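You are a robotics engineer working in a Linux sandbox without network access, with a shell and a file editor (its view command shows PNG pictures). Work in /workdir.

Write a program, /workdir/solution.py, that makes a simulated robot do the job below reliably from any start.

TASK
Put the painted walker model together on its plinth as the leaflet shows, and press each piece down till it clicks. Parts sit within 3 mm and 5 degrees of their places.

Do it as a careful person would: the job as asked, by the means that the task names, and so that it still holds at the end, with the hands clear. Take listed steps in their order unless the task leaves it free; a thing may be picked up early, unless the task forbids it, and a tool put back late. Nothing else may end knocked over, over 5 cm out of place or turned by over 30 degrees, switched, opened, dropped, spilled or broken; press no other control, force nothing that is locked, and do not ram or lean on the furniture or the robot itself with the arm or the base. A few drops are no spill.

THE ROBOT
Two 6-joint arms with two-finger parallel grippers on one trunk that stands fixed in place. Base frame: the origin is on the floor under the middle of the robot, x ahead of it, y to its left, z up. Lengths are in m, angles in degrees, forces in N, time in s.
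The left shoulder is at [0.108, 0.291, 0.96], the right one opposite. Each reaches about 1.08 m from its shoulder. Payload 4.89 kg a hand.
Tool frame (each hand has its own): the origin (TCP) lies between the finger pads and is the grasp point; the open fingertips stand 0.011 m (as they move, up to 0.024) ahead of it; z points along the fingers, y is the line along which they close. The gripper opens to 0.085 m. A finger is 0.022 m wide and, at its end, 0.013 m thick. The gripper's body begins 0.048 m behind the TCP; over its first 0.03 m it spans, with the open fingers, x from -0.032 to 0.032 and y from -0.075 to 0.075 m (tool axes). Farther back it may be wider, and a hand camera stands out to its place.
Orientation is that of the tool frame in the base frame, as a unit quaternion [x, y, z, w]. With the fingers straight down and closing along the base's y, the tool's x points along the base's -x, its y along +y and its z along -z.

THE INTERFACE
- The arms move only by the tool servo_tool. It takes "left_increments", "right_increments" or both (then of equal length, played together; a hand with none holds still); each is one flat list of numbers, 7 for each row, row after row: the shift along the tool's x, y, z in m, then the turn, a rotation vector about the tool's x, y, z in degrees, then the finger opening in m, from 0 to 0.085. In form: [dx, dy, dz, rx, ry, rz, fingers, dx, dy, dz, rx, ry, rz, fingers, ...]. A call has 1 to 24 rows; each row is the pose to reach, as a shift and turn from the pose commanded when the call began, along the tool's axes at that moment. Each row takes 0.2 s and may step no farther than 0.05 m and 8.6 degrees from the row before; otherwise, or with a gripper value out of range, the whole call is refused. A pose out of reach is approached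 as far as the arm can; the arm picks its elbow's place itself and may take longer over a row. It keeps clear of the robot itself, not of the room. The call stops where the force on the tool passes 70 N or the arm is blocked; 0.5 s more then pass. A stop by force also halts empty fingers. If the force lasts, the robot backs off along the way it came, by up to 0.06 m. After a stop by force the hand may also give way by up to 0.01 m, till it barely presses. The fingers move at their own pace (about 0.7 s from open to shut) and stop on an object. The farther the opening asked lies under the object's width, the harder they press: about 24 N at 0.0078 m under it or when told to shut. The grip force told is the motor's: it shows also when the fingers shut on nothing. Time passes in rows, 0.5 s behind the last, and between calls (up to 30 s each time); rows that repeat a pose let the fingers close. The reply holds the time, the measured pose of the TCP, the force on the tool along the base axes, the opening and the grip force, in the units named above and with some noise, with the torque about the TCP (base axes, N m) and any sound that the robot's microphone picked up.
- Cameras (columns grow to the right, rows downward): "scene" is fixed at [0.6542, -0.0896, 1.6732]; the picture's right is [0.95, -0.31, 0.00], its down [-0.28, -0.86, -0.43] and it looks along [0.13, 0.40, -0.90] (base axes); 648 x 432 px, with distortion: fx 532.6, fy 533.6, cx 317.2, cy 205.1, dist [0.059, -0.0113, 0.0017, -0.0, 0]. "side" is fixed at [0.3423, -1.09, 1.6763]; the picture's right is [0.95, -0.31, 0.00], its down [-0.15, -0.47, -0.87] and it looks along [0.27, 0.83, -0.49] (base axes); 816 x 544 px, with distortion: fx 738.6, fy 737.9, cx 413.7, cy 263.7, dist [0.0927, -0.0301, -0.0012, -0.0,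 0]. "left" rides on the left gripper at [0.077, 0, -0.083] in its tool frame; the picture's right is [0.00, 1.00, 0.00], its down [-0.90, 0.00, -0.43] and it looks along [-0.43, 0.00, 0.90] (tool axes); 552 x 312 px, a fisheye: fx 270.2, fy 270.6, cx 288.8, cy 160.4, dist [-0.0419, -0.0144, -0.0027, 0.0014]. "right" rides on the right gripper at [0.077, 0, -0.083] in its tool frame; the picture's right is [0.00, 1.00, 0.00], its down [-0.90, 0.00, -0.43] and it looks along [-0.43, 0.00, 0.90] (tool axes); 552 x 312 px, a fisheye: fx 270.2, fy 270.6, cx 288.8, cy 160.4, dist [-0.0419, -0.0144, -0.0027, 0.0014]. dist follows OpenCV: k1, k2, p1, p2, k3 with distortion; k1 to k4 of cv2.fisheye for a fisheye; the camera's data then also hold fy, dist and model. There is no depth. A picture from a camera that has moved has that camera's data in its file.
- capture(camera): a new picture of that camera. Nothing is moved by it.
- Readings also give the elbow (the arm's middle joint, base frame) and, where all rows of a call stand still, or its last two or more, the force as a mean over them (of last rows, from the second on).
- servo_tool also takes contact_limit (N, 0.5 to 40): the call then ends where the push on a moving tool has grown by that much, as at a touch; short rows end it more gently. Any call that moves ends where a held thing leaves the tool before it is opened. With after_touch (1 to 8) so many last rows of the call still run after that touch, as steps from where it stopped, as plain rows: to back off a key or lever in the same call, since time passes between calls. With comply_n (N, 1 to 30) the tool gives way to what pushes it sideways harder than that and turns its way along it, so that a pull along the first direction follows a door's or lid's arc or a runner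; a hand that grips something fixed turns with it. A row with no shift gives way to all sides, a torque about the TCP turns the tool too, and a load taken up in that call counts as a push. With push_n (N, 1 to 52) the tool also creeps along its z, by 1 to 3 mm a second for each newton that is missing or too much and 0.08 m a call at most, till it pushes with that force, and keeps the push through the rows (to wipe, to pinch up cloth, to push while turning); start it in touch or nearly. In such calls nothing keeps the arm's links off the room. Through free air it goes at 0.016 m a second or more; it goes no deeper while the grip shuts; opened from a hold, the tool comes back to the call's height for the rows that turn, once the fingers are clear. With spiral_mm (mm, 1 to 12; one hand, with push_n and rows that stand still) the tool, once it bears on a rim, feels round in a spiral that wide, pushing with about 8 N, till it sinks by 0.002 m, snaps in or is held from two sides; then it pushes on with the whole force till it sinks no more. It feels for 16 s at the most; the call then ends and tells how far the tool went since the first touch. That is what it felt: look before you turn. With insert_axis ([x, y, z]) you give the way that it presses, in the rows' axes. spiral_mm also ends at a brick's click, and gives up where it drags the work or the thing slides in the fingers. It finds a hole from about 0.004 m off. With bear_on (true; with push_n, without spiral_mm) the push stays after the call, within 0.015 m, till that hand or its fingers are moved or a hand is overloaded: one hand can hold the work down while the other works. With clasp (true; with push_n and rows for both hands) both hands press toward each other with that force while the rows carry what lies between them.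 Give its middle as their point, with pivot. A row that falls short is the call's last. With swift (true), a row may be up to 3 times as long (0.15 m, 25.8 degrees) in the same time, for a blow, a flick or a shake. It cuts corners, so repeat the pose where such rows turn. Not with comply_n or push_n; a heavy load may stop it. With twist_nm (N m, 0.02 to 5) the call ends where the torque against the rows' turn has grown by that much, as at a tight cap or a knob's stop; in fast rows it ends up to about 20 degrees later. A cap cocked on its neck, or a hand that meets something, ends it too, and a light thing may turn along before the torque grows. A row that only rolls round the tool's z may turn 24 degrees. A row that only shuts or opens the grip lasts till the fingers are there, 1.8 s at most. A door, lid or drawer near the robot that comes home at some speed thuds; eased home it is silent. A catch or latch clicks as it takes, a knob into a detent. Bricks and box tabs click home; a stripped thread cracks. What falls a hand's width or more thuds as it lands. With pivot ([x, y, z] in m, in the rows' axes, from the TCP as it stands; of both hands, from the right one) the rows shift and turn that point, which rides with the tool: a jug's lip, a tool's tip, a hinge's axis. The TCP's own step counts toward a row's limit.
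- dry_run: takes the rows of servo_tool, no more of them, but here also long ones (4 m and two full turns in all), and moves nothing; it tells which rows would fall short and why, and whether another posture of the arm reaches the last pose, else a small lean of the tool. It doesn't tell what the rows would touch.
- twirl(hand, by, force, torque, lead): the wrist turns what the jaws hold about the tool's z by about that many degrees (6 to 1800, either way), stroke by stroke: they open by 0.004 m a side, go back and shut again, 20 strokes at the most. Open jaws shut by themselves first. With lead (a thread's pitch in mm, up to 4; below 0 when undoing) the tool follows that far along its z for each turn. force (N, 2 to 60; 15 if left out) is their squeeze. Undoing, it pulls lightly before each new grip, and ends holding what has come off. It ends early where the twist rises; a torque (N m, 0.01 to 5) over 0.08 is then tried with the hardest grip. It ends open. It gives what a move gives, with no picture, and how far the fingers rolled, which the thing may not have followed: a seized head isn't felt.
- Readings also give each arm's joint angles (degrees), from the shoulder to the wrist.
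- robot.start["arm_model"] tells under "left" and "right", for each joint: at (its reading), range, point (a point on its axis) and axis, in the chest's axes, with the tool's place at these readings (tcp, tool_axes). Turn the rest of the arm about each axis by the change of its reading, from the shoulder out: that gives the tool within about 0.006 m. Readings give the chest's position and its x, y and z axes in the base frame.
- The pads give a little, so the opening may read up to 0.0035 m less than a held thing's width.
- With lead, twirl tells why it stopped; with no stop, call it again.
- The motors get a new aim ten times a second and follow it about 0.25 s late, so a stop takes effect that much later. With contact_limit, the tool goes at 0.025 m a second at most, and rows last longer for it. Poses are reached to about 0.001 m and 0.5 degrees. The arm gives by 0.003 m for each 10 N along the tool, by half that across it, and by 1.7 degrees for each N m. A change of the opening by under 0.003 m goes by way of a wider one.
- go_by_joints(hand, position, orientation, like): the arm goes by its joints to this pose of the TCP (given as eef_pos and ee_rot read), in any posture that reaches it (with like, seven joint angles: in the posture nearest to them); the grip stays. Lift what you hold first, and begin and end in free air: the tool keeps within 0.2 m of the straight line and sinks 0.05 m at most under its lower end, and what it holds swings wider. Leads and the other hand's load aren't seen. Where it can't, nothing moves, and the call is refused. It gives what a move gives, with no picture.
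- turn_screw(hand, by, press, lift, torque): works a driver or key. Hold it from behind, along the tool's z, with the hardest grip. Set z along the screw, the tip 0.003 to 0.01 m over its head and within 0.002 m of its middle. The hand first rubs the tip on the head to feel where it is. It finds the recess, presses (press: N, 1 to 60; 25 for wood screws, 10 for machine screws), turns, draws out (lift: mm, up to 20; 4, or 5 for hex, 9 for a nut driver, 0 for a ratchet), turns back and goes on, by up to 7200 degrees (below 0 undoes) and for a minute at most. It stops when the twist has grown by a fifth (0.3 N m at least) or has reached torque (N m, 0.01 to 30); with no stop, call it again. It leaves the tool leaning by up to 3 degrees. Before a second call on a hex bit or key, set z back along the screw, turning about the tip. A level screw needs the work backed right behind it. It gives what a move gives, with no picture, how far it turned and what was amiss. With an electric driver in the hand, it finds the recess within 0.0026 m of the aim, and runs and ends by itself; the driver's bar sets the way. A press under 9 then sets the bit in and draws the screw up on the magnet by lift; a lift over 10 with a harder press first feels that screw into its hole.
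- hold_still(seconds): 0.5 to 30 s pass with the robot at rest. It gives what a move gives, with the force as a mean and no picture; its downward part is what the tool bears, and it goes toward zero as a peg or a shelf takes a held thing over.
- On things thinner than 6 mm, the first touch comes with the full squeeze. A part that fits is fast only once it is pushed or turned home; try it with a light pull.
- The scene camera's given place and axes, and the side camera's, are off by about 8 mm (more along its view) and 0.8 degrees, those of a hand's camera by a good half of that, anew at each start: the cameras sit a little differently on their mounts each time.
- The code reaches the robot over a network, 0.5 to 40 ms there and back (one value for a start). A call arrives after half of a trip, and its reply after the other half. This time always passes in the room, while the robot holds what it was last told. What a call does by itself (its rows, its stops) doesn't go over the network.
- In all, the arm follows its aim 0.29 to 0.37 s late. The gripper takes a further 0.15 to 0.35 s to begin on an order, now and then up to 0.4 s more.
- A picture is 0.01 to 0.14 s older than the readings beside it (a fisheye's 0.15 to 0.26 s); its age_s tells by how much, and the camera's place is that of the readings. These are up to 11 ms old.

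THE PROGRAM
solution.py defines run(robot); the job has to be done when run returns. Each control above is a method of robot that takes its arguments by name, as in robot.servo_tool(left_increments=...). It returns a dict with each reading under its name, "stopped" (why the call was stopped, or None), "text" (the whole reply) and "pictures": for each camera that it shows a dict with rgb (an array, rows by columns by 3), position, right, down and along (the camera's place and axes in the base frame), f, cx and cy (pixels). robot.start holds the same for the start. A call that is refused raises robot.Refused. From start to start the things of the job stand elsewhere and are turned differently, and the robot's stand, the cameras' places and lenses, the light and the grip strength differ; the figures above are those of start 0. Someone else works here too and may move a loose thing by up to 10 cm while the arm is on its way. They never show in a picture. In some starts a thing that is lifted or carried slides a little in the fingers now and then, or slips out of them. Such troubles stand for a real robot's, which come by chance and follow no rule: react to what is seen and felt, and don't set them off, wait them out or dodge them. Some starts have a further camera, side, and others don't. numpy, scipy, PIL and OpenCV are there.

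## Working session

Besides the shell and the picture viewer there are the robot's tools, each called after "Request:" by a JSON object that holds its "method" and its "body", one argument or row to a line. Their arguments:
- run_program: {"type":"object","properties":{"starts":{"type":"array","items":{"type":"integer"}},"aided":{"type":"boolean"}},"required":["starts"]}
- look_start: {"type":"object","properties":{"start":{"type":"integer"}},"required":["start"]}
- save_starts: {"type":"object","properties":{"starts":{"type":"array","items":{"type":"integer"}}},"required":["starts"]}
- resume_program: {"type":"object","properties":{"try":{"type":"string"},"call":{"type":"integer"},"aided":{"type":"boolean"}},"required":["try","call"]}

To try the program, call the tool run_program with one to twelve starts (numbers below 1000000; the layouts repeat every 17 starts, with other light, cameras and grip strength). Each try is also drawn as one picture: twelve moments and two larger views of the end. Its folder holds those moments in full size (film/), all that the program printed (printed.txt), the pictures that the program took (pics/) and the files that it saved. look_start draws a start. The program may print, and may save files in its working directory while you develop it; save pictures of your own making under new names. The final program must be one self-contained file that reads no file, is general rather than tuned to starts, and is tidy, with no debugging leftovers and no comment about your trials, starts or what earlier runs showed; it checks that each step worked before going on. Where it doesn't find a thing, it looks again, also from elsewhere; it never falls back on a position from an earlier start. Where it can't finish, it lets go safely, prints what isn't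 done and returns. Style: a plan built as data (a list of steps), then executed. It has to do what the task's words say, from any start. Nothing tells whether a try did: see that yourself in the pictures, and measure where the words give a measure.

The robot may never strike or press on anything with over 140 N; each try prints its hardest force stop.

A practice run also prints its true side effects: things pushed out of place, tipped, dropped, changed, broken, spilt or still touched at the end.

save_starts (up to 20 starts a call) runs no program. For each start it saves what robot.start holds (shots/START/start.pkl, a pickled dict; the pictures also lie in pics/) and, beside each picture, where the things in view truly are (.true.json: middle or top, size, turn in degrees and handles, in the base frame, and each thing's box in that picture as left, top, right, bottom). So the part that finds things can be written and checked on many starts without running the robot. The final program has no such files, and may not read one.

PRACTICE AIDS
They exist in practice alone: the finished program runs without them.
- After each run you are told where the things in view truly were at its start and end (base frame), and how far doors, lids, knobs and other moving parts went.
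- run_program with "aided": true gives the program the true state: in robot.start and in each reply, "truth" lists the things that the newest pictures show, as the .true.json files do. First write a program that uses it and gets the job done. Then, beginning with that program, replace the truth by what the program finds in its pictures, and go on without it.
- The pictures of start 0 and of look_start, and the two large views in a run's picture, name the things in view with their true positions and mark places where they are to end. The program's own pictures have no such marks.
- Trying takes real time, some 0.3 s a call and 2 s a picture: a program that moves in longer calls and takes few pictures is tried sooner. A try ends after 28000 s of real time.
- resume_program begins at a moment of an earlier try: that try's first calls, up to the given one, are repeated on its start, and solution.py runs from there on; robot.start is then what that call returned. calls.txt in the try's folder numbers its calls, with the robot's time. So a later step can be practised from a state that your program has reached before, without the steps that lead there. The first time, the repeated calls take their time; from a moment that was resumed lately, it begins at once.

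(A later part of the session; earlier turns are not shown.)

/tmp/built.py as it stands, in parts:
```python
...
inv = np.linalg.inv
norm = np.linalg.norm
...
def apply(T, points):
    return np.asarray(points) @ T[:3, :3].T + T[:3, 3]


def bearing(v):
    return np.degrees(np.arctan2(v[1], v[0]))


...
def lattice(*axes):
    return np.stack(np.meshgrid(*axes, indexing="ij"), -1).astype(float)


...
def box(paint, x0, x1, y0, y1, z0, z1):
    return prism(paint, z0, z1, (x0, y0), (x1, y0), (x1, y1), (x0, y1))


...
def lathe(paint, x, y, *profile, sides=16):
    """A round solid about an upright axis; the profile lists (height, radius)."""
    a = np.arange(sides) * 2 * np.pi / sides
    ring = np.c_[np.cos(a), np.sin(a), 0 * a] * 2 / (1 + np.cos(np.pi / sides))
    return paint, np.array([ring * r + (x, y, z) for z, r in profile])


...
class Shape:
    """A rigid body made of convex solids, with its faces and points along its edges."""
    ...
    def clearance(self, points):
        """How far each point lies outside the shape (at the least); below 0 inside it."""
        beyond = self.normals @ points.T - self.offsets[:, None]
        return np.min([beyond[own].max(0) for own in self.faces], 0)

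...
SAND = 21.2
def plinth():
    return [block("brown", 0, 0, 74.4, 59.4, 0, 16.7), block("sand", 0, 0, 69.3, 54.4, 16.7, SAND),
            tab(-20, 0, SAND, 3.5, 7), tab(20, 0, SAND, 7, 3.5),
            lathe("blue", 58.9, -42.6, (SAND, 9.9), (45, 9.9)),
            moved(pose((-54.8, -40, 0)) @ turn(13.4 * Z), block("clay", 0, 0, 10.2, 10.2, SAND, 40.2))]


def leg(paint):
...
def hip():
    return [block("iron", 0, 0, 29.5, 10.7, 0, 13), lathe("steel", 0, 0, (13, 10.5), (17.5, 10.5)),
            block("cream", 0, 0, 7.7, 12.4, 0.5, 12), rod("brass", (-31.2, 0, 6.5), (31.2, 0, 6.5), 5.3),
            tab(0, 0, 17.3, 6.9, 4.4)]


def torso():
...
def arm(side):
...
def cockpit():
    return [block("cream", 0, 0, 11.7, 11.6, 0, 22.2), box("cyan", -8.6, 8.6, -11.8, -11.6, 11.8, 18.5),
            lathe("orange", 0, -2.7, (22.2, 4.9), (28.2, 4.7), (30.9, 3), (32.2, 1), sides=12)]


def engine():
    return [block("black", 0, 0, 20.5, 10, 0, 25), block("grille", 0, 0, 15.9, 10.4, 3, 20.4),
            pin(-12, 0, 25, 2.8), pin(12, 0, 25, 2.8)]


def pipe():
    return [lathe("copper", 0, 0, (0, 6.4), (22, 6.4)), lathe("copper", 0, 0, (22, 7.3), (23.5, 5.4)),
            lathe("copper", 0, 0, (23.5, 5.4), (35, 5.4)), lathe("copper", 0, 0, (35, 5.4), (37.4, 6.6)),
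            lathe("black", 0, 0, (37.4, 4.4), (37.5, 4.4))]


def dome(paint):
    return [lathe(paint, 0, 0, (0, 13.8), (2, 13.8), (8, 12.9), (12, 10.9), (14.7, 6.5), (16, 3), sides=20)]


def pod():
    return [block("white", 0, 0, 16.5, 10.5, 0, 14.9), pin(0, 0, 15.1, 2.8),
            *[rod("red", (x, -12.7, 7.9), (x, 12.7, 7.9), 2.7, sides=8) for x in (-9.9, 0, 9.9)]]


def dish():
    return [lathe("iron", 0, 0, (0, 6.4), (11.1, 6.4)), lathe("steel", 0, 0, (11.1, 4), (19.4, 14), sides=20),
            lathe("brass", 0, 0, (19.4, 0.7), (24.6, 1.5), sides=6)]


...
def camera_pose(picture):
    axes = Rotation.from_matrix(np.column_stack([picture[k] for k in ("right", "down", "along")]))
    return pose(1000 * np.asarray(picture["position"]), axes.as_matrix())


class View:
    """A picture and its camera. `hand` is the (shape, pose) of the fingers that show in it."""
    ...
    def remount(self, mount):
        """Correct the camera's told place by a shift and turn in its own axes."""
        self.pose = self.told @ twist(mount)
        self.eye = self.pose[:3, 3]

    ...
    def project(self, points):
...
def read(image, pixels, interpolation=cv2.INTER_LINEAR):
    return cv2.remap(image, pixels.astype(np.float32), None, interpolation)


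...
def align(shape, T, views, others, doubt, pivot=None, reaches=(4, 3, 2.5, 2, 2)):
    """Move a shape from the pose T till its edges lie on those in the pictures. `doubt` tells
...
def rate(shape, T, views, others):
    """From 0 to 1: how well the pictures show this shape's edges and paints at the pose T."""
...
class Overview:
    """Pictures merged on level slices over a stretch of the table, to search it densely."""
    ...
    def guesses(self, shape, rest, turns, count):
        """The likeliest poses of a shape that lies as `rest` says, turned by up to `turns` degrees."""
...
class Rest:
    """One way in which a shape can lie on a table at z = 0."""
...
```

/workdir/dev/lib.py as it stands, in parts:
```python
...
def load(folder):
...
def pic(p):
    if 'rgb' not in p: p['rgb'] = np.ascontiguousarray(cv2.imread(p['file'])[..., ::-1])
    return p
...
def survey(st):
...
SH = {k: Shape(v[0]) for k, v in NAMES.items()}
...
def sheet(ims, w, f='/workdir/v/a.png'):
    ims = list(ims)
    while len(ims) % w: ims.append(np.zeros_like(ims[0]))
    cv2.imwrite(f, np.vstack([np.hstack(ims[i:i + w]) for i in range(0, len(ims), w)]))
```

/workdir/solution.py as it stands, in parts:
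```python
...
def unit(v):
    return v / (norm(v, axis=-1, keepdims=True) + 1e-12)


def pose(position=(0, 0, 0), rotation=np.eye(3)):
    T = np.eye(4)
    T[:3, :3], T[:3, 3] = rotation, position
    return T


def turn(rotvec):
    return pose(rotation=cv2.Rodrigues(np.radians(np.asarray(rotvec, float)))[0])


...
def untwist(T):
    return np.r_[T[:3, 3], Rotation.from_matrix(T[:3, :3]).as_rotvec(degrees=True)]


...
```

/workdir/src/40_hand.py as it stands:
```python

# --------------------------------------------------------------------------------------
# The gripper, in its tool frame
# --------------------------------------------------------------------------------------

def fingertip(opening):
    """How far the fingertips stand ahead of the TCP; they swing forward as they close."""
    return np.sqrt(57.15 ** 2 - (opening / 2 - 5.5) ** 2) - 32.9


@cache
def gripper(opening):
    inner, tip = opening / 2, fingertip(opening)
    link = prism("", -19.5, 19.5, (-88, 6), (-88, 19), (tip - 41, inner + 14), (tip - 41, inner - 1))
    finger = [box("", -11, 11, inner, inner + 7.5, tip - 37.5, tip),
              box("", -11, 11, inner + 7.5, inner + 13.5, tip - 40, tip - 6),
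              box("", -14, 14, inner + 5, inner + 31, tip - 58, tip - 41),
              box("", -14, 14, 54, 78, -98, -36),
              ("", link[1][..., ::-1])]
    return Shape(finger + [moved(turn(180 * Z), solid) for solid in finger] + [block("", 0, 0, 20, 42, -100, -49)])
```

View /workdir/v/a.png

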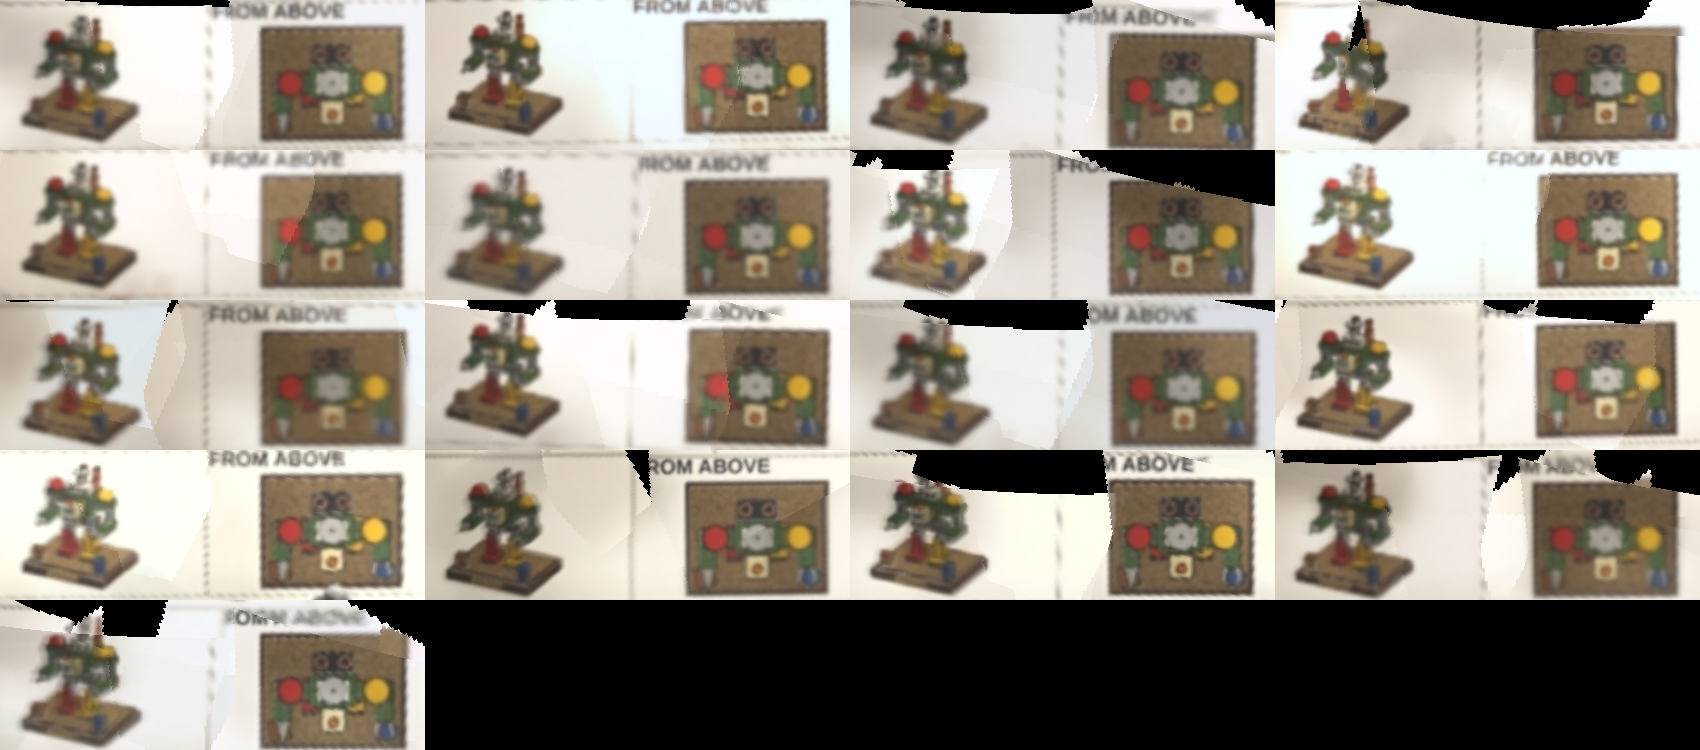

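```bash
cd /workdir/dev; cat > t_plinth.py <<'E'
from lib import *
D=pickle.load(open('/workdir/dev/survey_fit.pkl','rb'))
UP=Rest(np.eye(4));S=SH['walker plinth']
for st in range(17):
    s0,sc,V=survey(st);P=D[st][1][0][1]
    cams=[sc,View(pic(s0['pictures']['scene']))]+([View(pic(s0['pictures']['side']))] if 'side' in s0['pictures'] else [])
    line=''
    for v in cams:
        t0=time.time()
        ov=Overview([v],np.array([700,0,740.]),(400,800),4.0)
        G=ov.guesses(S,UP,360,4);R=[]
        for s,T in G:
            T=align(S,T,[v],[],(6,6,.01,.01,.01,5))
            R.append((rate(S,T,[v],[]),s,norm((T-P)[:2,3]),abs(bearing((inv(P)@T)[:3,0]))))
        R.sort(reverse=True)
        line+=' | %.2f %.3f d%3.0f a%3.0f; %.2f d%3.0f a%3.0f'%(*R[0],R[1][0],*R[1][2:])
    print(st,line,'%.1fs'%(time.time()-t0))
E
OMP_NUM_THREADS=1 timeout 550 python3 t_plinth.py
```

```text
0  | 0.73 0.471 d 19 a  0; 0.57 d 18 a180 | 0.73 0.471 d 19 a  0; 0.57 d 18 a180 | 0.68 0.399 d 30 a  0; 0.52 d 30 a180 1.1s
1  | 0.60 0.297 d  7 a  0; 0.48 d  7 a179 | 0.60 0.301 d  7 a  0; 0.47 d  7 a179 | 0.70 0.423 d  5 a  0; 0.53 d  5 a180 1.2s
2  | 0.73 0.501 d 12 a  0; 0.60 d 12 a179 | 0.73 0.501 d 12 a  0; 0.59 d 12 a179 | 0.62 0.341 d  3 a  0; 0.36 d 15 a180 1.2s
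3  | 0.78 0.509 d 10 a  0; 0.65 d 10 a180 | 0.78 0.506 d 10 a  0; 0.65 d 10 a180 | 0.71 0.452 d  8 a  1; 0.51 d  7 a179 1.1s
4  | 0.69 0.511 d  7 a  1; 0.58 d  6 a179 | 0.69 0.510 d  7 a  1; 0.58 d  6 a179 | 0.75 0.486 d  2 a  0; 0.57 d  2 a180 1.3s
5  | 0.65 0.462 d  3 a  1; 0.52 d  7 a179 | 0.64 0.457 d  3 a  1; 0.52 d  7 a179 | 0.65 0.373 d  9 a  0; 0.48 d  9 a180 1.2s
6  | 0.74 0.547 d 10 a  0; 0.60 d 10 a180 | 0.74 0.551 d 10 a  0; 0.60 d 10 a180 | 0.72 0.498 d  6 a  1; 0.53 d  6 a179 1.3s
7  | 0.71 0.483 d  7 a  0; 0.59 d  7 a180 | 0.71 0.481 d  7 a  0; 0.60 d  7 a180 | 0.71 0.477 d  1 a  0; 0.53 d  2 a180 1.1s
8  | 0.55 0.274 d 13 a  1; 0.33 d522 a  2 | 0.55 0.269 d 13 a  1; 0.31 d346 a 90 | 0.64 0.288 d  5 a  0; 0.34 d 19 a180 1.1s
9  | 0.70 0.423 d 17 a  0; 0.57 d 17 a180 | 0.70 0.421 d 17 a  0; 0.57 d 17 a180 | 0.68 0.386 d  9 a  0; 0.39 d  3 a175 1.3s
10  | 0.73 0.455 d  7 a  1; 0.59 d  7 a179 | 0.73 0.459 d  7 a  1; 0.58 d  7 a179 | 0.68 0.463 d 14 a  1; 0.46 d 15 a176 1.4s
11  | 0.72 0.517 d  7 a  0; 0.58 d  8 a178 | 0.72 0.517 d  7 a  0; 0.60 d  8 a179 | 0.70 0.461 d  8 a  0; 0.52 d  7 a180 1.2s
12  | 0.62 0.298 d  8 a  0; 0.49 d  8 a180 | 0.62 0.298 d  8 a  0; 0.49 d  8 a180 | 0.63 0.404 d 14 a  0; 0.48 d 12 a180 1.1s
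13  | 0.66 0.463 d  3 a  1; 0.54 d  4 a180 | 0.66 0.466 d  3 a  1; 0.54 d  4 a180 | 0.70 0.367 d 13 a  0; 0.48 d 17 a180 1.6s
14  | 0.76 0.543 d  9 a  0; 0.62 d  9 a180 | 0.76 0.546 d  9 a  0; 0.62 d  9 a180 | 0.70 0.495 d  5 a  0; 0.50 d  4 a178 1.1s
15  | 0.74 0.508 d 10 a  0; 0.63 d 14 a180 | 0.74 0.504 d 10 a  0; 0.62 d 14 a180 | 0.60 0.292 d  6 a  0; 0.34 d 20 a180 1.1s
16  | 0.70 0.407 d 10 a  0; 0.57 d 10 a180 | 0.70 0.405 d 10 a  0; 0.57 d 10 a180 | 0.64 0.427 d 12 a  2; 0.43 d 19 a177 1.1s
```

```bash
cd /workdir/dev; cat > /tmp/a.py <<'E'
import sys; sys.path.insert(0,'/workdir/dev')
from lib import *
O=pickle.load(open('/workdir/dev/find.pkl','rb'));D=pickle.load(open('/workdir/dev/survey_fit.pkl','rb'))
# margins against false guesses that don't overlap another true part
for mix in (0,.5):
  print('mix',mix)
  for i,n in enumerate(list(SH)[1:]):
    worst=[];tr=[]
    for st in O:
        F=D[st][1];R=O[st][i][1]
        val=lambda r: r[1]**(1-mix)*r[0]**(mix/2)
        t=max([val(r) for r in R if r[2]],default=0);tr.append(t)
        for r in R:
            if r[2]: continue
            mid=apply(r[4],SH[n].middle)
            o=min((SH[a].clearance(apply(inv(U)@r[4],SH[n].cloud)).min(),a) for a,U in F)
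            what='self' if o[0]<0 and o[1]==n else 'on '+o[1][:9] if o[0]<0 else 'free'
            worst.append((round(t-val(r),2),st,what,apply(inv(F[0][1]),mid)[:2].round()))
    worst.sort(key=lambda w:w[0])
    pick=lambda k:[w for w in worst if w[2].startswith(k)][:1]
    print('%-20s'%n,'%.2f %.2f'%(min(tr),np.median(tr)),[f'{w[0]} s{w[1]} {w[2]}'+(str(w[3]) if w[2]=='free' else '') for k in('self','on','free') for w in pick(k)])
E
OMP_NUM_THREADS=1 timeout 550 python3 /tmp/a.py
```

```text
mix 0
red leg              0.37 0.48 ['0.07000000029802322 s13 self', '-0.03999999910593033 s11 on yellow le', '0.23000000417232513 s7 free[ 323. -112.]']
yellow leg           0.37 0.50 ['0.10000000149011612 s3 self', '0.019999999552965164 s3 on red leg', '0.23999999463558197 s3 free[309. 186.]']
hip block            0.53 0.61 ['0.2199999988079071 s3 self', '0.2199999988079071 s2 on walker pl', '0.27000001072883606 s3 free[-20. -73.]']
green torso          0.50 0.64 ['0.07999999821186066 s9 self', '0.36000001430511475 s15 on claw arm']
cream cockpit        0.37 0.63 ['-0.009999999776482582 s15 self', '0.07000000029802322 s15 free[289. 192.]']
black engine         0.66 0.74 ['0.3400000035762787 s8 self', '0.30000001192092896 s5 on hip block', '0.36000001430511475 s7 free[ 329. -111.]']
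copper exhaust pipe  0.48 0.53 ['0.33000001311302185 s10 self', '0.25 s10 on red leg', '0.3499999940395355 s2 free[-177.  411.]']
drill arm            0.30 0.55 ['0.1599999964237213 s11 self', '-0.09000000357627869 s11 on claw arm', '0.2800000011920929 s5 free[171. 315.]']
claw arm             0.53 0.57 ['0.2800000011920929 s10 self', '0.11999999731779099 s10 on drill arm', '0.4300000071525574 s10 free[128. 303.]']
red shoulder dome    0.68 0.74 ['0.4000000059604645 s14 self', '0.27000001072883606 s15 on red leg', '0.2199999988079071 s15 free[286. 268.]']
yellow shoulder dome 0.50 0.65 ['0.3700000047683716 s11 self', '0.11999999731779099 s7 on yellow le', '0.25 s7 free[155. 371.]']
white signal pod     0.47 0.60 ['0.23000000417232513 s7 self', '0.10999999940395355 s7 on hip block', '0.28999999165534973 s7 free[-31. 283.]']
radar dish           0.36 0.53 ['0.27000001072883606 s11 self', '-0.03999999910593033 s5 on white sig', '-0.0 s5 free[276. 178.]']
mix 0.5
red leg              0.29 0.38 ['0.03999999910593033 s2 self', '0.009999999776482582 s0 on yellow le', '0.1599999964237213 s7 free[ 323. -112.]']
yellow leg           0.30 0.39 ['0.05000000074505806 s6 self', '0.03999999910593033 s3 on red leg', '0.1599999964237213 s7 free[166. 357.]']
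hip block            0.52 0.57 ['0.18000000715255737 s3 self', '0.18000000715255737 s2 on walker pl', '0.23000000417232513 s3 free[-48. -74.]']
green torso          0.48 0.56 ['0.07999999821186066 s2 self', '0.2800000011920929 s15 on claw arm']
cream cockpit        0.41 0.58 ['0.009999999776482582 s15 self', '0.07999999821186066 s15 free[289. 192.]']
black engine         0.59 0.66 ['0.27000001072883606 s2 self', '0.23000000417232513 s5 on hip block', '0.2800000011920929 s7 free[ 329. -111.]']
copper exhaust pipe  0.39 0.41 ['0.20000000298023224 s10 self', '0.15000000596046448 s10 on red leg', '0.2199999988079071 s2 free[-177.  411.]']
drill arm            0.32 0.48 ['0.10999999940395355 s15 self', '0.0 s11 on claw arm', '0.23000000417232513 s5 free[171. 315.]']
claw arm             0.45 0.49 ['0.17000000178813934 s10 self', '0.14000000059604645 s8 on drill arm', '0.30000001192092896 s10 free[128. 303.]']
red shoulder dome    0.58 0.65 ['0.4099999964237213 s14 self', '0.18000000715255737 s15 on red leg', '0.15000000596046448 s15 free[286. 268.]']
yellow shoulder dome 0.39 0.53 ['0.36000001430511475 s11 self', '0.029999999329447746 s7 on yellow le', '0.1599999964237213 s7 free[155. 371.]']
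white signal pod     0.46 0.55 ['0.17000000178813934 s7 self', '0.07999999821186066 s7 on hip block', '0.17000000178813934 s10 free[-16. 302.]']
radar dish           0.41 0.52 ['0.18000000715255737 s11 self', '-0.019999999552965164 s5 on white sig', '-0.03999999910593033 s5 free[276. 178.]']
```

```bash
cd /workdir; tail -45 runs/007_start11/solution.py | cut -c1-260; head -c 3500 runs/007_start11/printed.txt; python3 - <<'E'
import pickle
L=pickle.load(open('/workdir/runs/008_start0/log.pkl','rb'))
print(L[1][2]['text']); print(L[1][2].keys()); print(L[2][2]['pictures']['scene'].keys()); print(L[0][2].keys())
E
```

```text
            ch,W=W[:20],W[20:]
            rows=[]
            for a,b in ch: rows+=list(s.R.T@(a-s.p))+list(Rot.from_matrix(s.R.T@b).as_rotvec(degrees=True))+[s.g]
            o=s.r.servo_tool(**{s.h+'_increments':[float(x) for x in rows]},**kw)
            s.o=o
            if o['stopped']:
                print('STOP',o['stopped']);s.sync(o);return o
            s.p,s.R=ch[-1]
        e=np.linalg.norm(s.meas()[0]-s.p)
        if e>0.004: print("short",e,p,o[s.h+"_joint angles"]);s.sync(o)
        return o
    def shot(s):
        c=s.r.capture(camera=s.h)['pictures'][s.h]
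        c['tcp'],c['R']=s.meas();c['cmd']=(s.p,s.R);c['grip']=s.o[s.h+'_grip_width'];c['hand']=s.h
        return c
CAMP=np.array([0.077,0,-0.083]);CAMA=np.array([-0.43,0,0.903])
def run(robot):
    a=Arm(robot,'left');b=Arm(robot,'right')
    P=np.array([0.66,0.08,0.95])
    a.move(P,DOWN,hold=2)
    R=rz(90)@ry(-65)@DOWN
    pics=[]
    c=P+[0,-0.25,0.05]
    b.move([0.6,-0.25,1.05]);b.move(c-R@CAMP,R,hold=3)
    for yaw,g in((0,0.085),(90,0.085),(90,0.045),(90,0.02),(-90,0.03)):
        a.move(P,rz(yaw)@DOWN,g=g,hold=4);b.o=a.o
        s=b.shot();s['other']=a.meas();s['og']=g;pics.append(s)
    pickle.dump(pics,open('hand.pkl','wb'))
    b.move([0.55,-0.35,1.1]);
    a.move([0.72,0.2,0.9],DOWN,hold=3)
    def e(t): print(t,((a.meas()[0]-a.p)*1000).round(1),Rot.from_matrix(a.R.T@a.meas()[1]).as_rotvec(degrees=True).round(1),a.o['time_s'])
    e('start')
    for k in range(4):
        a.o=robot.hold_still(seconds=1);e('hold')
    rng=np.random.default_rng(0)
    for k in range(6):
        a.move(a.p+rng.normal(0,0.02,3));e('move')
        a.o=robot.hold_still(seconds=.5);e(' hold')
        a.move(hold=1);e(' same')
    for k in range(8):
        a.move(a.p+[0.0003,0,0]);e('x+.3')
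    for k in range(8):
        a.move(a.p+[0,0.0003,0]);e('y+.3')
    for k in range(8):
        a.move(a.p+[0,0,-0.002]);e('z-2')
start [-0.2  0.4 -0.2] [ 0.1  0.  -0.2] 31.6
hold [-0.2  0.4 -0.2] [ 0.1  0.  -0.1] 33.1
hold [-0.2  0.4 -0.2] [ 0.1  0.  -0.1] 34.6
hold [-0.2  0.4 -0.2] [ 0.1  0.  -0.1] 36.2
hold [-0.2  0.4 -0.2] [ 0.1  0.  -0.1] 37.7
move [0.4 0.2 0.6] [ 0.1 -0.  -0.1] 38.5
 hold [0.4 0.3 0.5] [ 0.1 -0.  -0.2] 39.5
 same [0.4 0.3 0.5] [ 0.1 -0.  -0.2] 40.5
move [0.8 0.3 0.6] [ 0.1 -0.  -0.1] 41.3
 hold [0.7 0.1 0.5] [ 0.1 -0.  -0.2] 42.3
 same [0.7 0.1 0.5] [ 0.1 -0.  -0.1] 43.4
move [0.5 0.1 0.5] [ 0.1  0.1 -0.1] 44.2
 hold [0.5 0.2 0.3] [ 0.1  0.  -0.1] 45.2
 same [0.5 0.2 0.4] [ 0.1  0.  -0.1] 46.2
move [-0.3 -0.2  0.6] [ 0.1 -0.1 -0.2] 47.0
 hold [-0.3 -0.3  0.7] [ 0.1  0.  -0.2] 48.0
 same [-0.3 -0.3  0.7] [ 0.1  0.  -0.1] 49.0
move [-0.1  0.7  0.6] [ 0.1 -0.1 -0.2] 50.1
 hold [0.  0.6 0.6] [ 0.1 -0.  -0.2] 51.1
 same [0.  0.6 0.6] [ 0.1 -0.  -0.2] 52.1
move [0.5 0.1 0.2] [ 0.1 -0.  -0.2] 52.9
 hold [0.6 0.2 0.4] [ 0.1  0.1 -0.2] 53.9
 same [0.6 0.2 0.4] [ 0.1 -0.  -0.2] 54.9
x+.3 [0.3 0.2 0.4] [ 0.1 -0.  -0.2] 55.8
x+.3 [-0.   0.2  0.4] [ 0.1 -0.  -0.2] 56.6
x+.3 [0.6 0.4 0.5] [ 0.1  0.1 -0.2] 57.4
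x+.3 [0.3 0.4 0.6] [ 0.1 -0.  -0.1] 58.2
x+.3 [ 0.4 -0.4  0.5] [ 0.1  0.1 -0.1] 59.0
x+.3 [ 0.1 -0.5  0.4] [ 0.1  0.1 -0.1] 59.8
x+.3 [ 0.8 -0.1  0.5] [ 0.1  0.1 -0.2] 60.6
x+.3 [ 0.4 -0.2  0.5] [ 0.1 -0.  -0.1] 61.5
y+.3 [ 0.4 -0.5  0.6] [ 0.1 -0.  -0.1] 62.3
y+.3 [ 0.4 -0.8  0.5] [ 0.1 -0.  -0.1] 63.1
y+.3 [ 0.2 -0.3  0.8] [ 0.1 -0.  -0.2] 63.9
y+.3 [ 0.2 -0.6  0.9] [ 0.1 -0.  -0.1] 64.7
y+.3 [ 0.2 -0.9  0.8] [ 0.1 -0.  -0.1] 65.5
y+.3 [-0.3  0.   0.4] [ 0.1 -0.  -0.2] 66.4
y+.3 [ 0.7 -0.3 -0.5] [ 0.1 -0.  -0.2] 67.2
y+.3 [ 0.5 -0.7 -0.4] [ 0.1 -0.  -0.1] 68.0
z-2 [ 0.4 -0.6 -0.3] [ 0.1 -0.  -0.1] 68.8
z-2 [ 0.6 -0.7 -0.3] [ 0.1 -0.  -0.1] 69.6
z-2 [ 0.6 -0.7  0.5] [ 0.1 -0.  -0.1] 70.5
z-2 [ 0.6 -0.6  0.4] [ 0.1  0.1 -0.1] 71.3
z-2 [ 0.4 -0.7  0.3] [ 0.1  0.1 -0.1] 72.1
z-2 [0.1 0.4 0.5] [ 0.1  0.1 -0.2] 72.9
z-2 [0.2 0.4 0.2] [ 0.1  0.1 -0.1] 73.7
z-2 [ 0.5 -0.9  0.4] [ 0.1  0.1 -0.1] 74.5
time_s: 2.5
left_eef_pos: [0.6087, 0.4814, 1.0129]
left_ee_rot: [0.0, 1.0, 0.0, 0.0]
left_contact_force: [-0.2, -0.3, 0.2]
left_wrist_torque: [0.02, 0.0, 0.0]
left_grip_width: 0.0851
left_finger_force: 0.0
left_joint angles: [-20.5, 8.7, 0.0, 100.0, 108.6, 90.0, -20.5]
left_elbow: [0.1245, 0.4354, 1.3823]
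right_eef_pos: [0.4511, -0.4465, 1.1008]
right_ee_rot: [0.0, 1.0, 0.003, 0.002]
right_contact_force: [0.2, 0.3, -0.7]
right_wrist_torque: [0.02, 0.0, -0.01]
right_grip_width: 0.0854
right_finger_force: 0.0
right_joint angles: [-24.1, -16.9, 0.0, 110.3, 93.5, 89.7, -24.0]
right_elbow: [-0.0495, -0.3653, 1.367]
right joints allow a turn about the tool's z of: [190.0, -150.0]
chest position: [-0.0001, 0.0001, 0.9599]
chest axes: [[1.0, -0.0001, 0.0], [0.0001, 1.0, 0.0], [0.0, 0.0, 1.0]]
dict_keys(['stopped', 'text', 'time_s', 'left_eef_pos', 'left_ee_rot', 'left_contact_force', 'left_wrist_torque', 'left_grip_width', 'left_finger_force', 'left_joint angles', 'left_elbow', 'right_eef_pos', 'right_ee_rot', 'right_contact_force', 'right_wrist_torque', 'right_grip_width', 'right_finger_force', 'right_joint angles', 'right_elbow', "right joints allow a turn about the tool's z of", 'chest position', 'chest axes', 'truth', 'pictures'])
dict_keys(['position', 'right', 'down', 'along', 'f', 'cx', 'cy', 'fy', 'dist', 'model', 'age_s'])
dict_keys(['stopped', 'text', 'time_s', 'left_eef_pos', 'left_ee_rot', 'left_contact_force', 'left_wrist_torque', 'left_grip_width', 'left_finger_force', 'left_joint angles', 'left_elbow', 'right_eef_pos', 'right_ee_rot', 'right_contact_force', 'right_wrist_torque', 'right_grip_width', 'right_finger_force', 'right_joint angles', 'right_elbow', 'chest position', 'chest axes', 'truth', 'pictures', 'arm_model'])
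```

```bash
cd /workdir; python3 - <<'E'
import pickle,numpy as np
L=pickle.load(open('/workdir/runs/008_start0/log.pkl','rb'))
print(L[0][2]['arm_model']['left'])
for st in range(17):
    L=pickle.load(open(f'/workdir/runs/{"008" if st<12 else "009"}_start{st}/log.pkl','rb'))
    o=L[0][2];print(st,o['left_eef_pos'],o['right_eef_pos'],o['chest position'],list(o['pictures']))
E
grep -n "STOP\|heard\|snap" runs/006_start11/printed.txt | head -30 | cut -c1-220; grep -n "contact_limit" runs/006_start11/solution.py | cut -c1-220
```

```text
{'at': [-20.45, 8.67, 0.0, 99.96, 108.63, 90.0, -20.48], 'range': [[-170.0, 170.0], [-95.0, 112.0], [0.0, 0.0], [2.0, 164.0], [-66.0, 273.0], [-170.0, 170.0], [-175.0, 175.0]], 'point': [[0.06, 0.42, 0.0], [0.1082, 0.2907, 0.0], [0.1082, 0.2907, 0.0], [0.1225, 0.4358, 0.4201], [0.4706, 0.5656, 0.2949], [0.5149, 0.4466, 0.2949], [0.6086, 0.4816, 0.1949]], 'axis': [[0.0, 0.0, -1.0], [-0.3494, 0.937, 0.0], [0.0, 0.0, 0.0], [-0.3494, 0.937, 0.0], [0.3494, -0.937, 0.0], [0.937, 0.3494, 0.0], [0.0, 0.0, 1.0]], 'slides': [False, False, False, False, False, False, False], 'tcp': [0.6086, 0.4816, 0.0529], 'tool_axes': [[-1.0, 0.0004, 0.0], [0.0004, 1.0, 0.0], [0.0, 0.0, -1.0]]}
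0 [0.6088, 0.4813, 1.0129] [0.5561, -0.0703, 1.0632] [-0.0001, 0.0001, 0.9599] ['scene', 'right', 'left', 'side']
1 [0.4888, 0.3869, 1.0145] [0.5603, -0.0225, 0.9952] [-0.0002, 0.0, 0.9601] ['scene', 'right', 'left', 'side']
2 [0.4297, 0.467, 0.991] [0.5551, -0.0773, 1.0043] [-0.0002, 0.0001, 0.96] ['scene', 'right', 'left', 'side']
3 [0.4594, 0.3961, 1.0221] [0.5577, -0.055, 1.0008] [-0.0002, -0.0001, 0.96] ['scene', 'right', 'left', 'side']
4 [0.6737, 0.4007, 1.052] [0.5438, -0.1352, 1.0556] [-0.0001, -0.0001, 0.9601] ['scene', 'right', 'left', 'side']
5 [0.4791, 0.4007, 1.0711] [0.5581, -0.053, 1.0217] [0.0001, -0.0, 0.9601] ['scene', 'right', 'left', 'side']
6 [0.5515, 0.5356, 1.0315] [0.5607, 0.0043, 0.9827] [-0.0, 0.0, 0.9601] ['scene', 'right', 'left', 'side']
7 [0.6014, 0.4265, 0.9884] [0.5484, -0.1152, 1.0893] [0.0, -0.0, 0.96] ['scene', 'right', 'left', 'side']
8 [0.5873, 0.4568, 1.0522] [0.5592, -0.037, 1.0727] [-0.0001, 0.0, 0.96] ['scene', 'right', 'left', 'side']
9 [0.5218, 0.4147, 1.0873] [0.5575, -0.0582, 1.0243] [-0.0001, 0.0, 0.96] ['scene', 'right', 'left', 'side']
10 [0.5476, 0.3782, 1.0663] [0.5514, -0.0994, 1.0496] [-0.0, -0.0003, 0.9601] ['scene', 'right', 'left', 'side']
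11 [0.4837, 0.4229, 1.0762] [0.5601, -0.0222, 1.0214] [0.0, -0.0, 0.9599] ['scene', 'right', 'left', 'side']
12 [0.627, 0.4734, 0.9913] [0.5341, -0.1699, 1.0312] [-0.0, -0.0001, 0.96] ['scene', 'right', 'left', 'side']
13 [0.5602, 0.0226, 1.0573] [0.5347, -0.4246, 1.0446] [0.0, -0.0001, 0.9599] ['scene', 'right', 'left', 'side']
14 [0.5009, 0.3581, 1.0713] [0.6282, -0.1077, 1.014] [-0.0, 0.0, 0.9601] ['scene', 'right', 'left', 'side']
15 [0.5873, 0.4534, 1.0261] [0.5583, -0.0462, 1.072] [0.0, -0.0, 0.96] ['scene', 'right', 'left', 'side']
16 [0.5621, 0.4964, 1.0878] [0.5539, -0.0853, 1.0659] [0.0001, -0.0, 0.9599] ['scene', 'right', 'left', 'side']
1:STOP stopped in row 15 (left hand): the force on the tool changed by as much as was asked; the commanded pose now lies on the row's line, as far along as the tool got
3:STOP stopped in row 10 (left hand): the force on the tool changed by as much as was asked; the commanded pose now lies on the row's line, as far along as the tool got
5:STOP stopped in row 9 (left hand): the force on the tool changed by as much as was asked; the commanded pose now lies on the row's line, as far along as the tool got
7:STOP stopped in row 8 (left hand): the force on the tool changed by as much as was asked; the commanded pose now lies on the row's line, as far along as the tool got
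14:STOP stopped in row 7 (left hand): the force on the tool changed by as much as was asked; the commanded pose now lies on the row's line, as far along as the tool got
37:STOP stopped in row 10 (left hand): the force on the tool changed by as much as was asked; the commanded pose now lies on the row's line, as far along as the tool got
45:   push t 85.3 d [-1.1 -0.   0.5] F [-2.9, 0.4, 4.9] T [-0.1, -0.24, -0.01] w 0.0196 34.0 None ['heard: snap']
59:STOP stopped in row 8 (left hand): the force on the tool changed by as much as was asked; the commanded pose now lies on the row's line, as far along as the tool got
81:STOP stopped in row 13 (left hand): the force on the tool changed by as much as was asked; the commanded pose now lies on the row's line, as far along as the tool got
85:   push t 152.4 d [ 0.3 -0.7  1.6] F [-0.1, -2.3, 6.0] T [-0.22, -0.02, -0.01] w 0.0339 33.6 None ['heard: snap']
105:STOP stopped in row 4 (left hand): the force on the tool changed by as much as was asked; the commanded pose now lies on the row's line, as far along as the tool got
121:   open t 203.1 d [11.3  2.3 27.2] F [0.0, 0.1, -0.6] T [-0.02, 0.0, -0.02] w 0.0524 0.1 None ['heard: thud']
128:STOP stopped in row 8 (left hand): the force on the tool changed by as much as was asked; the commanded pose now lies on the row's line, as far along as the tool got
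137:   push t 234.2 d [-0.4 -0.3  2.6] F [-2.7, -0.2, 6.9] T [-0.14, -0.03, -0.07] w 0.025 34.0 None ['heard: snap']
163:   open t 278.8 d [  0.6   0.6 -14.8] F [-0.3, 0.2, 0.1] T [-0.02, 0.0, -0.01] w 0.0237 0.0 None ['heard: thud']
186:   open t 315.0 d [  0.3  -0.3 -16.8] F [-0.3, -0.7, 0.2] T [0.02, -0.01, -0.01] w 0.0242 0.1 None ['heard: thud']
248:STOP stopped in row 3 (left hand): the held thing left the tool; the commanded pose is now the measured one
283:   open t 514.0 d [ -0.4  -1.5 -15. ] F [-0.1, 0.4, -0.5] T [0.01, -0.01, 0.01] w 0.0443 0.1 None ['heard: thud, thud']
71:        a.move([0.72,0.68,0.745],step=0.002,contact_limit=4);log('touch %.3f %.4f'%(g,tip(g)),a,np.array([0.72,0.68,0.74]))
89:        a.move(pp-[0,0,0.004],step=0.001,contact_limit=3);log('touch',a,pp)
```

```bash
cd /workdir; cat > src/35_kit.py <<'E'


@dataclass(frozen=True)
class Grip:
    """Where the pads go on a standing part: about the upright through (x, y), down to the
    height `low`, closing along `bearing` (0 for x, 90 for y) till they are `width` apart."""
    bearing: float
    width: float
    low: float
    x: float = 0
    y: float = 0


@dataclass(frozen=True, eq=False)
class Kind:
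    """A sort of part. It looks the same again after a turn by `period`; 0 if it is round."""
    name: str
    shape: Shape
    period: float
    grips: tuple = ()

    @cached_property
    def twins(self):
        return [turn(yaw * Z) for yaw in np.arange(0, 360, self.period or 15)]


LEG_GRIPS = Grip(0, 17, 27), Grip(90, 21.2, 20, y=-1.8)
ARM_GRIPS = Grip(90, 19.8, 36), Grip(0, 34.4, 40)
DOME_GRIPS = Grip(90, 27.5, 1.2),

PLINTH = Kind("plinth", Shape(plinth()), 360)
RED_LEG = Kind("red leg", Shape(leg("red")), 360, LEG_GRIPS)
YELLOW_LEG = Kind("yellow leg", Shape(leg("yellow")), 360, LEG_GRIPS)
HIP = Kind("hip block", Shape(hip()), 180, (Grip(90, 22, 2), Grip(0, 60, 2)))
TORSO = Kind("torso", Shape(torso()), 360, (Grip(90, 33.9, 15), Grip(0, 45, 30)))
ENGINE = Kind("engine", Shape(engine()), 180, (Grip(0, 42, 5, y=3), Grip(90, 21, 3)))
COCKPIT = Kind("cockpit", Shape(cockpit()), 360, (Grip(0, 25, 4, y=-2), Grip(90, 25, 3)))
PIPE = Kind("exhaust pipe", Shape(pipe()), 0, (Grip(90, 13.6, 12),))
DRILL_ARM = Kind("drill arm", Shape(arm(-1)), 360, ARM_GRIPS)
CLAW_ARM = Kind("claw arm", Shape(arm(1)), 360, ARM_GRIPS)
RED_DOME = Kind("red dome", Shape(dome("red")), 0, DOME_GRIPS)
YELLOW_DOME = Kind("yellow dome", Shape(dome("yellow")), 0, DOME_GRIPS)
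POD = Kind("signal pod", Shape(pod()), 180, (Grip(0, 33.9, 3), Grip(90, 22, 2)))
DISH = Kind("radar dish", Shape(dish()), 0, (Grip(90, 27.8, 6),))

# The leaflet: each part in its turn, with its place on the plinth.
LEAFLET = [
    (RED_LEG, (-20, 0, SAND)), (YELLOW_LEG, (20, 0, SAND)),
    (HIP, (0, 0, 78.5)),
    (TORSO, (0, 0, 96)),
    (ENGINE, (0, 29, 101)), (COCKPIT, (0, -29.7, 101)),
    (PIPE, (-12, 29, 126)), (PIPE, (12, 29, 126)),
    (DRILL_ARM, (-43.5, 0, 77.5)), (CLAW_ARM, (43.5, 0, 77.5)),
    (RED_DOME, (-44, 0, 128.5)), (YELLOW_DOME, (44, 0, 128.5)),
    (POD, (0, 0, 133.3)), (DISH, (0, 0, 148.5)),
]
E
cat >> src/40_hand.py <<'E'


@cache
def whole_hand(opening):
    """The gripper with its camera, its plug and the wrist."""
    return Shape(gripper(opening).solids + [
        box("", 30, 100, -22, 22, -122, -83), box("", -56, -30, -22, 22, -127, -85),
        lathe("", 0, 0, (-190, 46), (-98, 46), sides=8), lathe("", 0, 0, (-300, 62), (-180, 62), sides=8)])
E
cat > src/70_arm.py <<'E'


# --------------------------------------------------------------------------------------
# The arms
# --------------------------------------------------------------------------------------

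DOWN = turn(180 * Y)
LENS_SLANT = 25.5
LENS = pose((77, 0, -83)) @ turn(-LENS_SLANT * Y)


def raised(T, by):
    return pose(by * Z) @ T


def backed(T, by):
    return T @ pose(-by * Z)


class Arm:
    """One arm with its gripper and camera, and its latest readings."""

    def __init__(self, robot, side):
        self.robot, self.side = robot, side
        self.sign = 1 if side == "left" else -1
        self.shoulder = 1000 * np.asarray(robot.start["chest position"]) + (60, 420 * self.sign, 0)
        self.sounds = ""
        self.note(robot.start)
        self.opening = 85
        self.lens = inv(self.tool) @ camera_pose(robot.start["pictures"][side])
        self.mount, self.balance = np.zeros(6), 1

    def note(self, reply):
        rotation = Rotation.from_quat(reply[f"{self.side}_ee_rot"]).as_matrix()
        self.tool = pose(1000 * np.asarray(reply[f"{self.side}_eef_pos"]), rotation)
        self.width = 1000 * reply[f"{self.side}_grip_width"]
        self.force = np.asarray(reply[f"{self.side}_contact_force"])
        self.sounds += "".join(line for line in reply["text"].splitlines() if line.startswith("heard"))

    def posture(self, T):
        """For a pose of the tool: how much reach is to spare, and the angle of the last joint."""
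        wrist = backed(T, 242)[:3, 3] - self.shoulder
        swing = np.arctan2(wrist[1], wrist[0]) + self.sign * np.arcsin(min(134 / norm(wrist[:2]), 1))
        hinge = np.array([-np.sin(swing), np.cos(swing), 0])
        link = unit(np.cross(T[:3, 2], hinge))
        return 817 - norm(wrist - 100 * link + 134 * self.sign * hinge), bearing((-link @ T[:3, 0], link @ T[:3, 1]))

    def reaches(self, T, spare=2):
        reach, roll = self.posture(T)
        return reach >= spare and abs(roll) < 168

    def within_reach(self, T):
        """The same pose, drawn toward the shoulder if it lies too far out."""
        short = max(2 - self.posture(T)[0], 0)
        return pose(1.1 * short * unit((self.shoulder - T[:3, 3]) * (1, 1, 0))) @ T

    def facing(self, point, heading=0, lean=0):
        """The tool at a point with its fingers down, leaning away from the shoulder, then turned."""
        return pose(point) @ turn((bearing(point - self.shoulder) + heading) * Z) @ turn(-lean * Y) @ DOWN

    def line(self, start, goal, pace=44):
        """Poses from start to goal that begin and end slowly and keep the last joint in its range."""
        roll = self.posture(goal)[1] - self.posture(start)[1]
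        swing = untwist(inv(start) @ goal @ turn(-roll * Z))[3:]
        shift = goal[:3, 3] - start[:3, 3]
        count = int(np.ceil(max(norm(shift) / pace, norm(swing + roll * Z) / 7.8, 0.1)))
        speeds = np.r_[0.5, np.ones(count - 1), 0.4, 0.1] if pace > 10 and count > 1 else np.ones(count)
        return [self.within_reach(pose(shift * s) @ start @ turn(swing * s) @ turn(roll * s * Z))
                for s in np.cumsum(speeds) / speeds.sum()]

    def move(self, *goals, pace=44, rest=0, **options):
        """Go through these poses, `pace` mm a row, and rest some rows. Tells why it stopped, if it did."""
        corners = [self.tool, *goals]
        poses = [T for start, goal in zip(corners, goals) for T in self.line(start, goal, pace)]
        poses += [corners[-1]] * rest
        origin = self.tool
        for first in range(0, len(poses), 22):
            batch = poses[first:first + 22]
            rows = [np.r_[untwist(inv(origin) @ T), self.opening] / (1000, 1000, 1000, 1, 1, 1, 1000) for T in batch]
            reply = self.robot.servo_tool(**{f"{self.side}_increments": np.ravel(rows).tolist()}, **options)
            self.note(reply)
            if reply["stopped"]:
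                return reply["stopped"]
            origin = batch[-1]
        return None

    def settle(self, goal, slack):
        """Correct the tool's place till it reads within `slack` of the goal."""
        for _ in range(3):
            if norm(self.tool[:2, 3] - goal[:2, 3]) < slack and abs(self.tool[2, 3] - goal[2, 3]) < 0.8:
                break
            self.move(goal, rest=1)

    def set_fingers(self, opening):
        self.opening = min(opening, 85)
        self.move(rest=5)

    def look(self):
        picture = self.robot.capture(camera=self.side)["pictures"][self.side]
        tool = pose(self.tool[:3, 3], (camera_pose(picture) @ inv(self.lens))[:3, :3])
        view = View(picture, tool @ self.lens, (gripper(int(np.clip(self.width, 0, 85))), tool), self.balance)
        view.remount(self.mount)
        return view

    def vantages(self, point, distance, heading, slant):
        """Poses from which the camera sees a point, those most like the wish first."""
        options = sorted(itertools.product(range(-150, 151, 25), range(-25, 66, 10)),
                         key=lambda option: abs(option[0] - heading) + 3 * abs(option[1] - slant))
        for h, s in options:
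            T = self.facing(point, h, s - LENS_SLANT) @ turn(-LENS_SLANT * Y) @ pose(-distance * Z) @ inv(LENS)
            if self.reaches(T, 15):
                yield T
E
grep -n "heard" -r runs/006_start11/printed.txt | head -3; python3 - <<'E'
import pickle,glob
for f in glob.glob('/workdir/runs/006_start11/*.pkl'): print(f)
E
grep -n "heard" runs/006_start11/solution.py | cut -c1-300
```

```text
45:   push t 85.3 d [-1.1 -0.   0.5] F [-2.9, 0.4, 4.9] T [-0.1, -0.24, -0.01] w 0.0196 34.0 None ['heard: snap']
85:   push t 152.4 d [ 0.3 -0.7  1.6] F [-0.1, -2.3, 6.0] T [-0.22, -0.02, -0.01] w 0.0339 33.6 None ['heard: snap']
121:   open t 203.1 d [11.3  2.3 27.2] F [0.0, 0.1, -0.6] T [-0.02, 0.0, -0.02] w 0.0524 0.1 None ['heard: thud']
```

```bash
cd /workdir/dev; cat > /tmp/a.py <<'E'
import sys; sys.path.insert(0,'/workdir/dev')
from lib import *
D=pickle.load(open('/workdir/dev/survey_fit.pkl','rb'))
def busy(v):
    light=cv2.GaussianBlur(np.log(v.smooth+20),(0,0),.8)
    slope=norm(np.dstack([cv2.Sobel(light,-1,*o,scale=1/8) for o in((1,0),(0,1))]),axis=2)
    return cv2.morphologyEx((slope>0.035).astype(np.uint8),cv2.MORPH_CLOSE,cv2.getStructuringElement(cv2.MORPH_ELLIPSE,(15,15)))
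ims=[];maps=[]
for st in (7,11,3,14):
    m,F,told,g=D[st];s0,sc,V=survey(st)
    for v in V: v.remount(m);v.balance=g
    P=F[0][1];t0=time.time()
    G=apply(P,lattice(np.arange(-400,400,4),np.arange(-170,370,4),np.arange(12,80,8)))
    G2=G.reshape(200,-1,3)
    seen=0;full=0
    for v in V:
        px=v.project(G2);f=read(v.free,px,cv2.INTER_NEAREST);seen=seen+f;full=full+f*read(busy(v),px,cv2.INTER_NEAREST)
    occ=((seen>=2)&(full==seen)).reshape(G.shape[:3])
    occ=np.cumprod(occ,2)
    h=occ.sum(2);print(time.time()-t0,occ.sum())
    top=sum(read(v.smooth,v.project(G[:,:,0]-12*Z))*(w:=read(v.free,v.project(G[:,:,0]-12*Z),cv2.INTER_NEAREST)*((v.eye-G[:,:,0])[...,2]/((v.eye-G[:,:,0])**2).sum(-1)*250)**6)[...,None] for v in V)/(1e-12+sum(read(v.free,v.project(G[:,:,0]-12*Z),cv2.INTER_NEAREST)*((v.eye-G[:,:,0])[...,2]/((v.eye-G[:,:,0])**2).sum(-1)*250)**6 for v in V))[...,None]
    hm=cv2.applyColorMap((h*28).astype(np.uint8),cv2.COLORMAP_JET);hm[seen.reshape(G.shape[:3])[...,0]<2]=0
    for im in (np.clip(top[...,::-1],0,255).astype(np.uint8),hm): maps.append(cv2.resize(np.rot90(im),(552,372),interpolation=cv2.INTER_NEAREST))
    v=V[11];im=v.rgb[...,::-1].copy();b=busy(v)>0;im[b]=im[b]*.6+(0,0,100);maps.append(cv2.resize(im,(552,372)))
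sheet(maps,3)
E
OMP_NUM_THREADS=1 timeout 550 python3 /tmp/a.py
```

```text
0.8880579471588135 42059
0.78672194480896 41427
0.8318819999694824 42912
0.8703765869140625 40587
```

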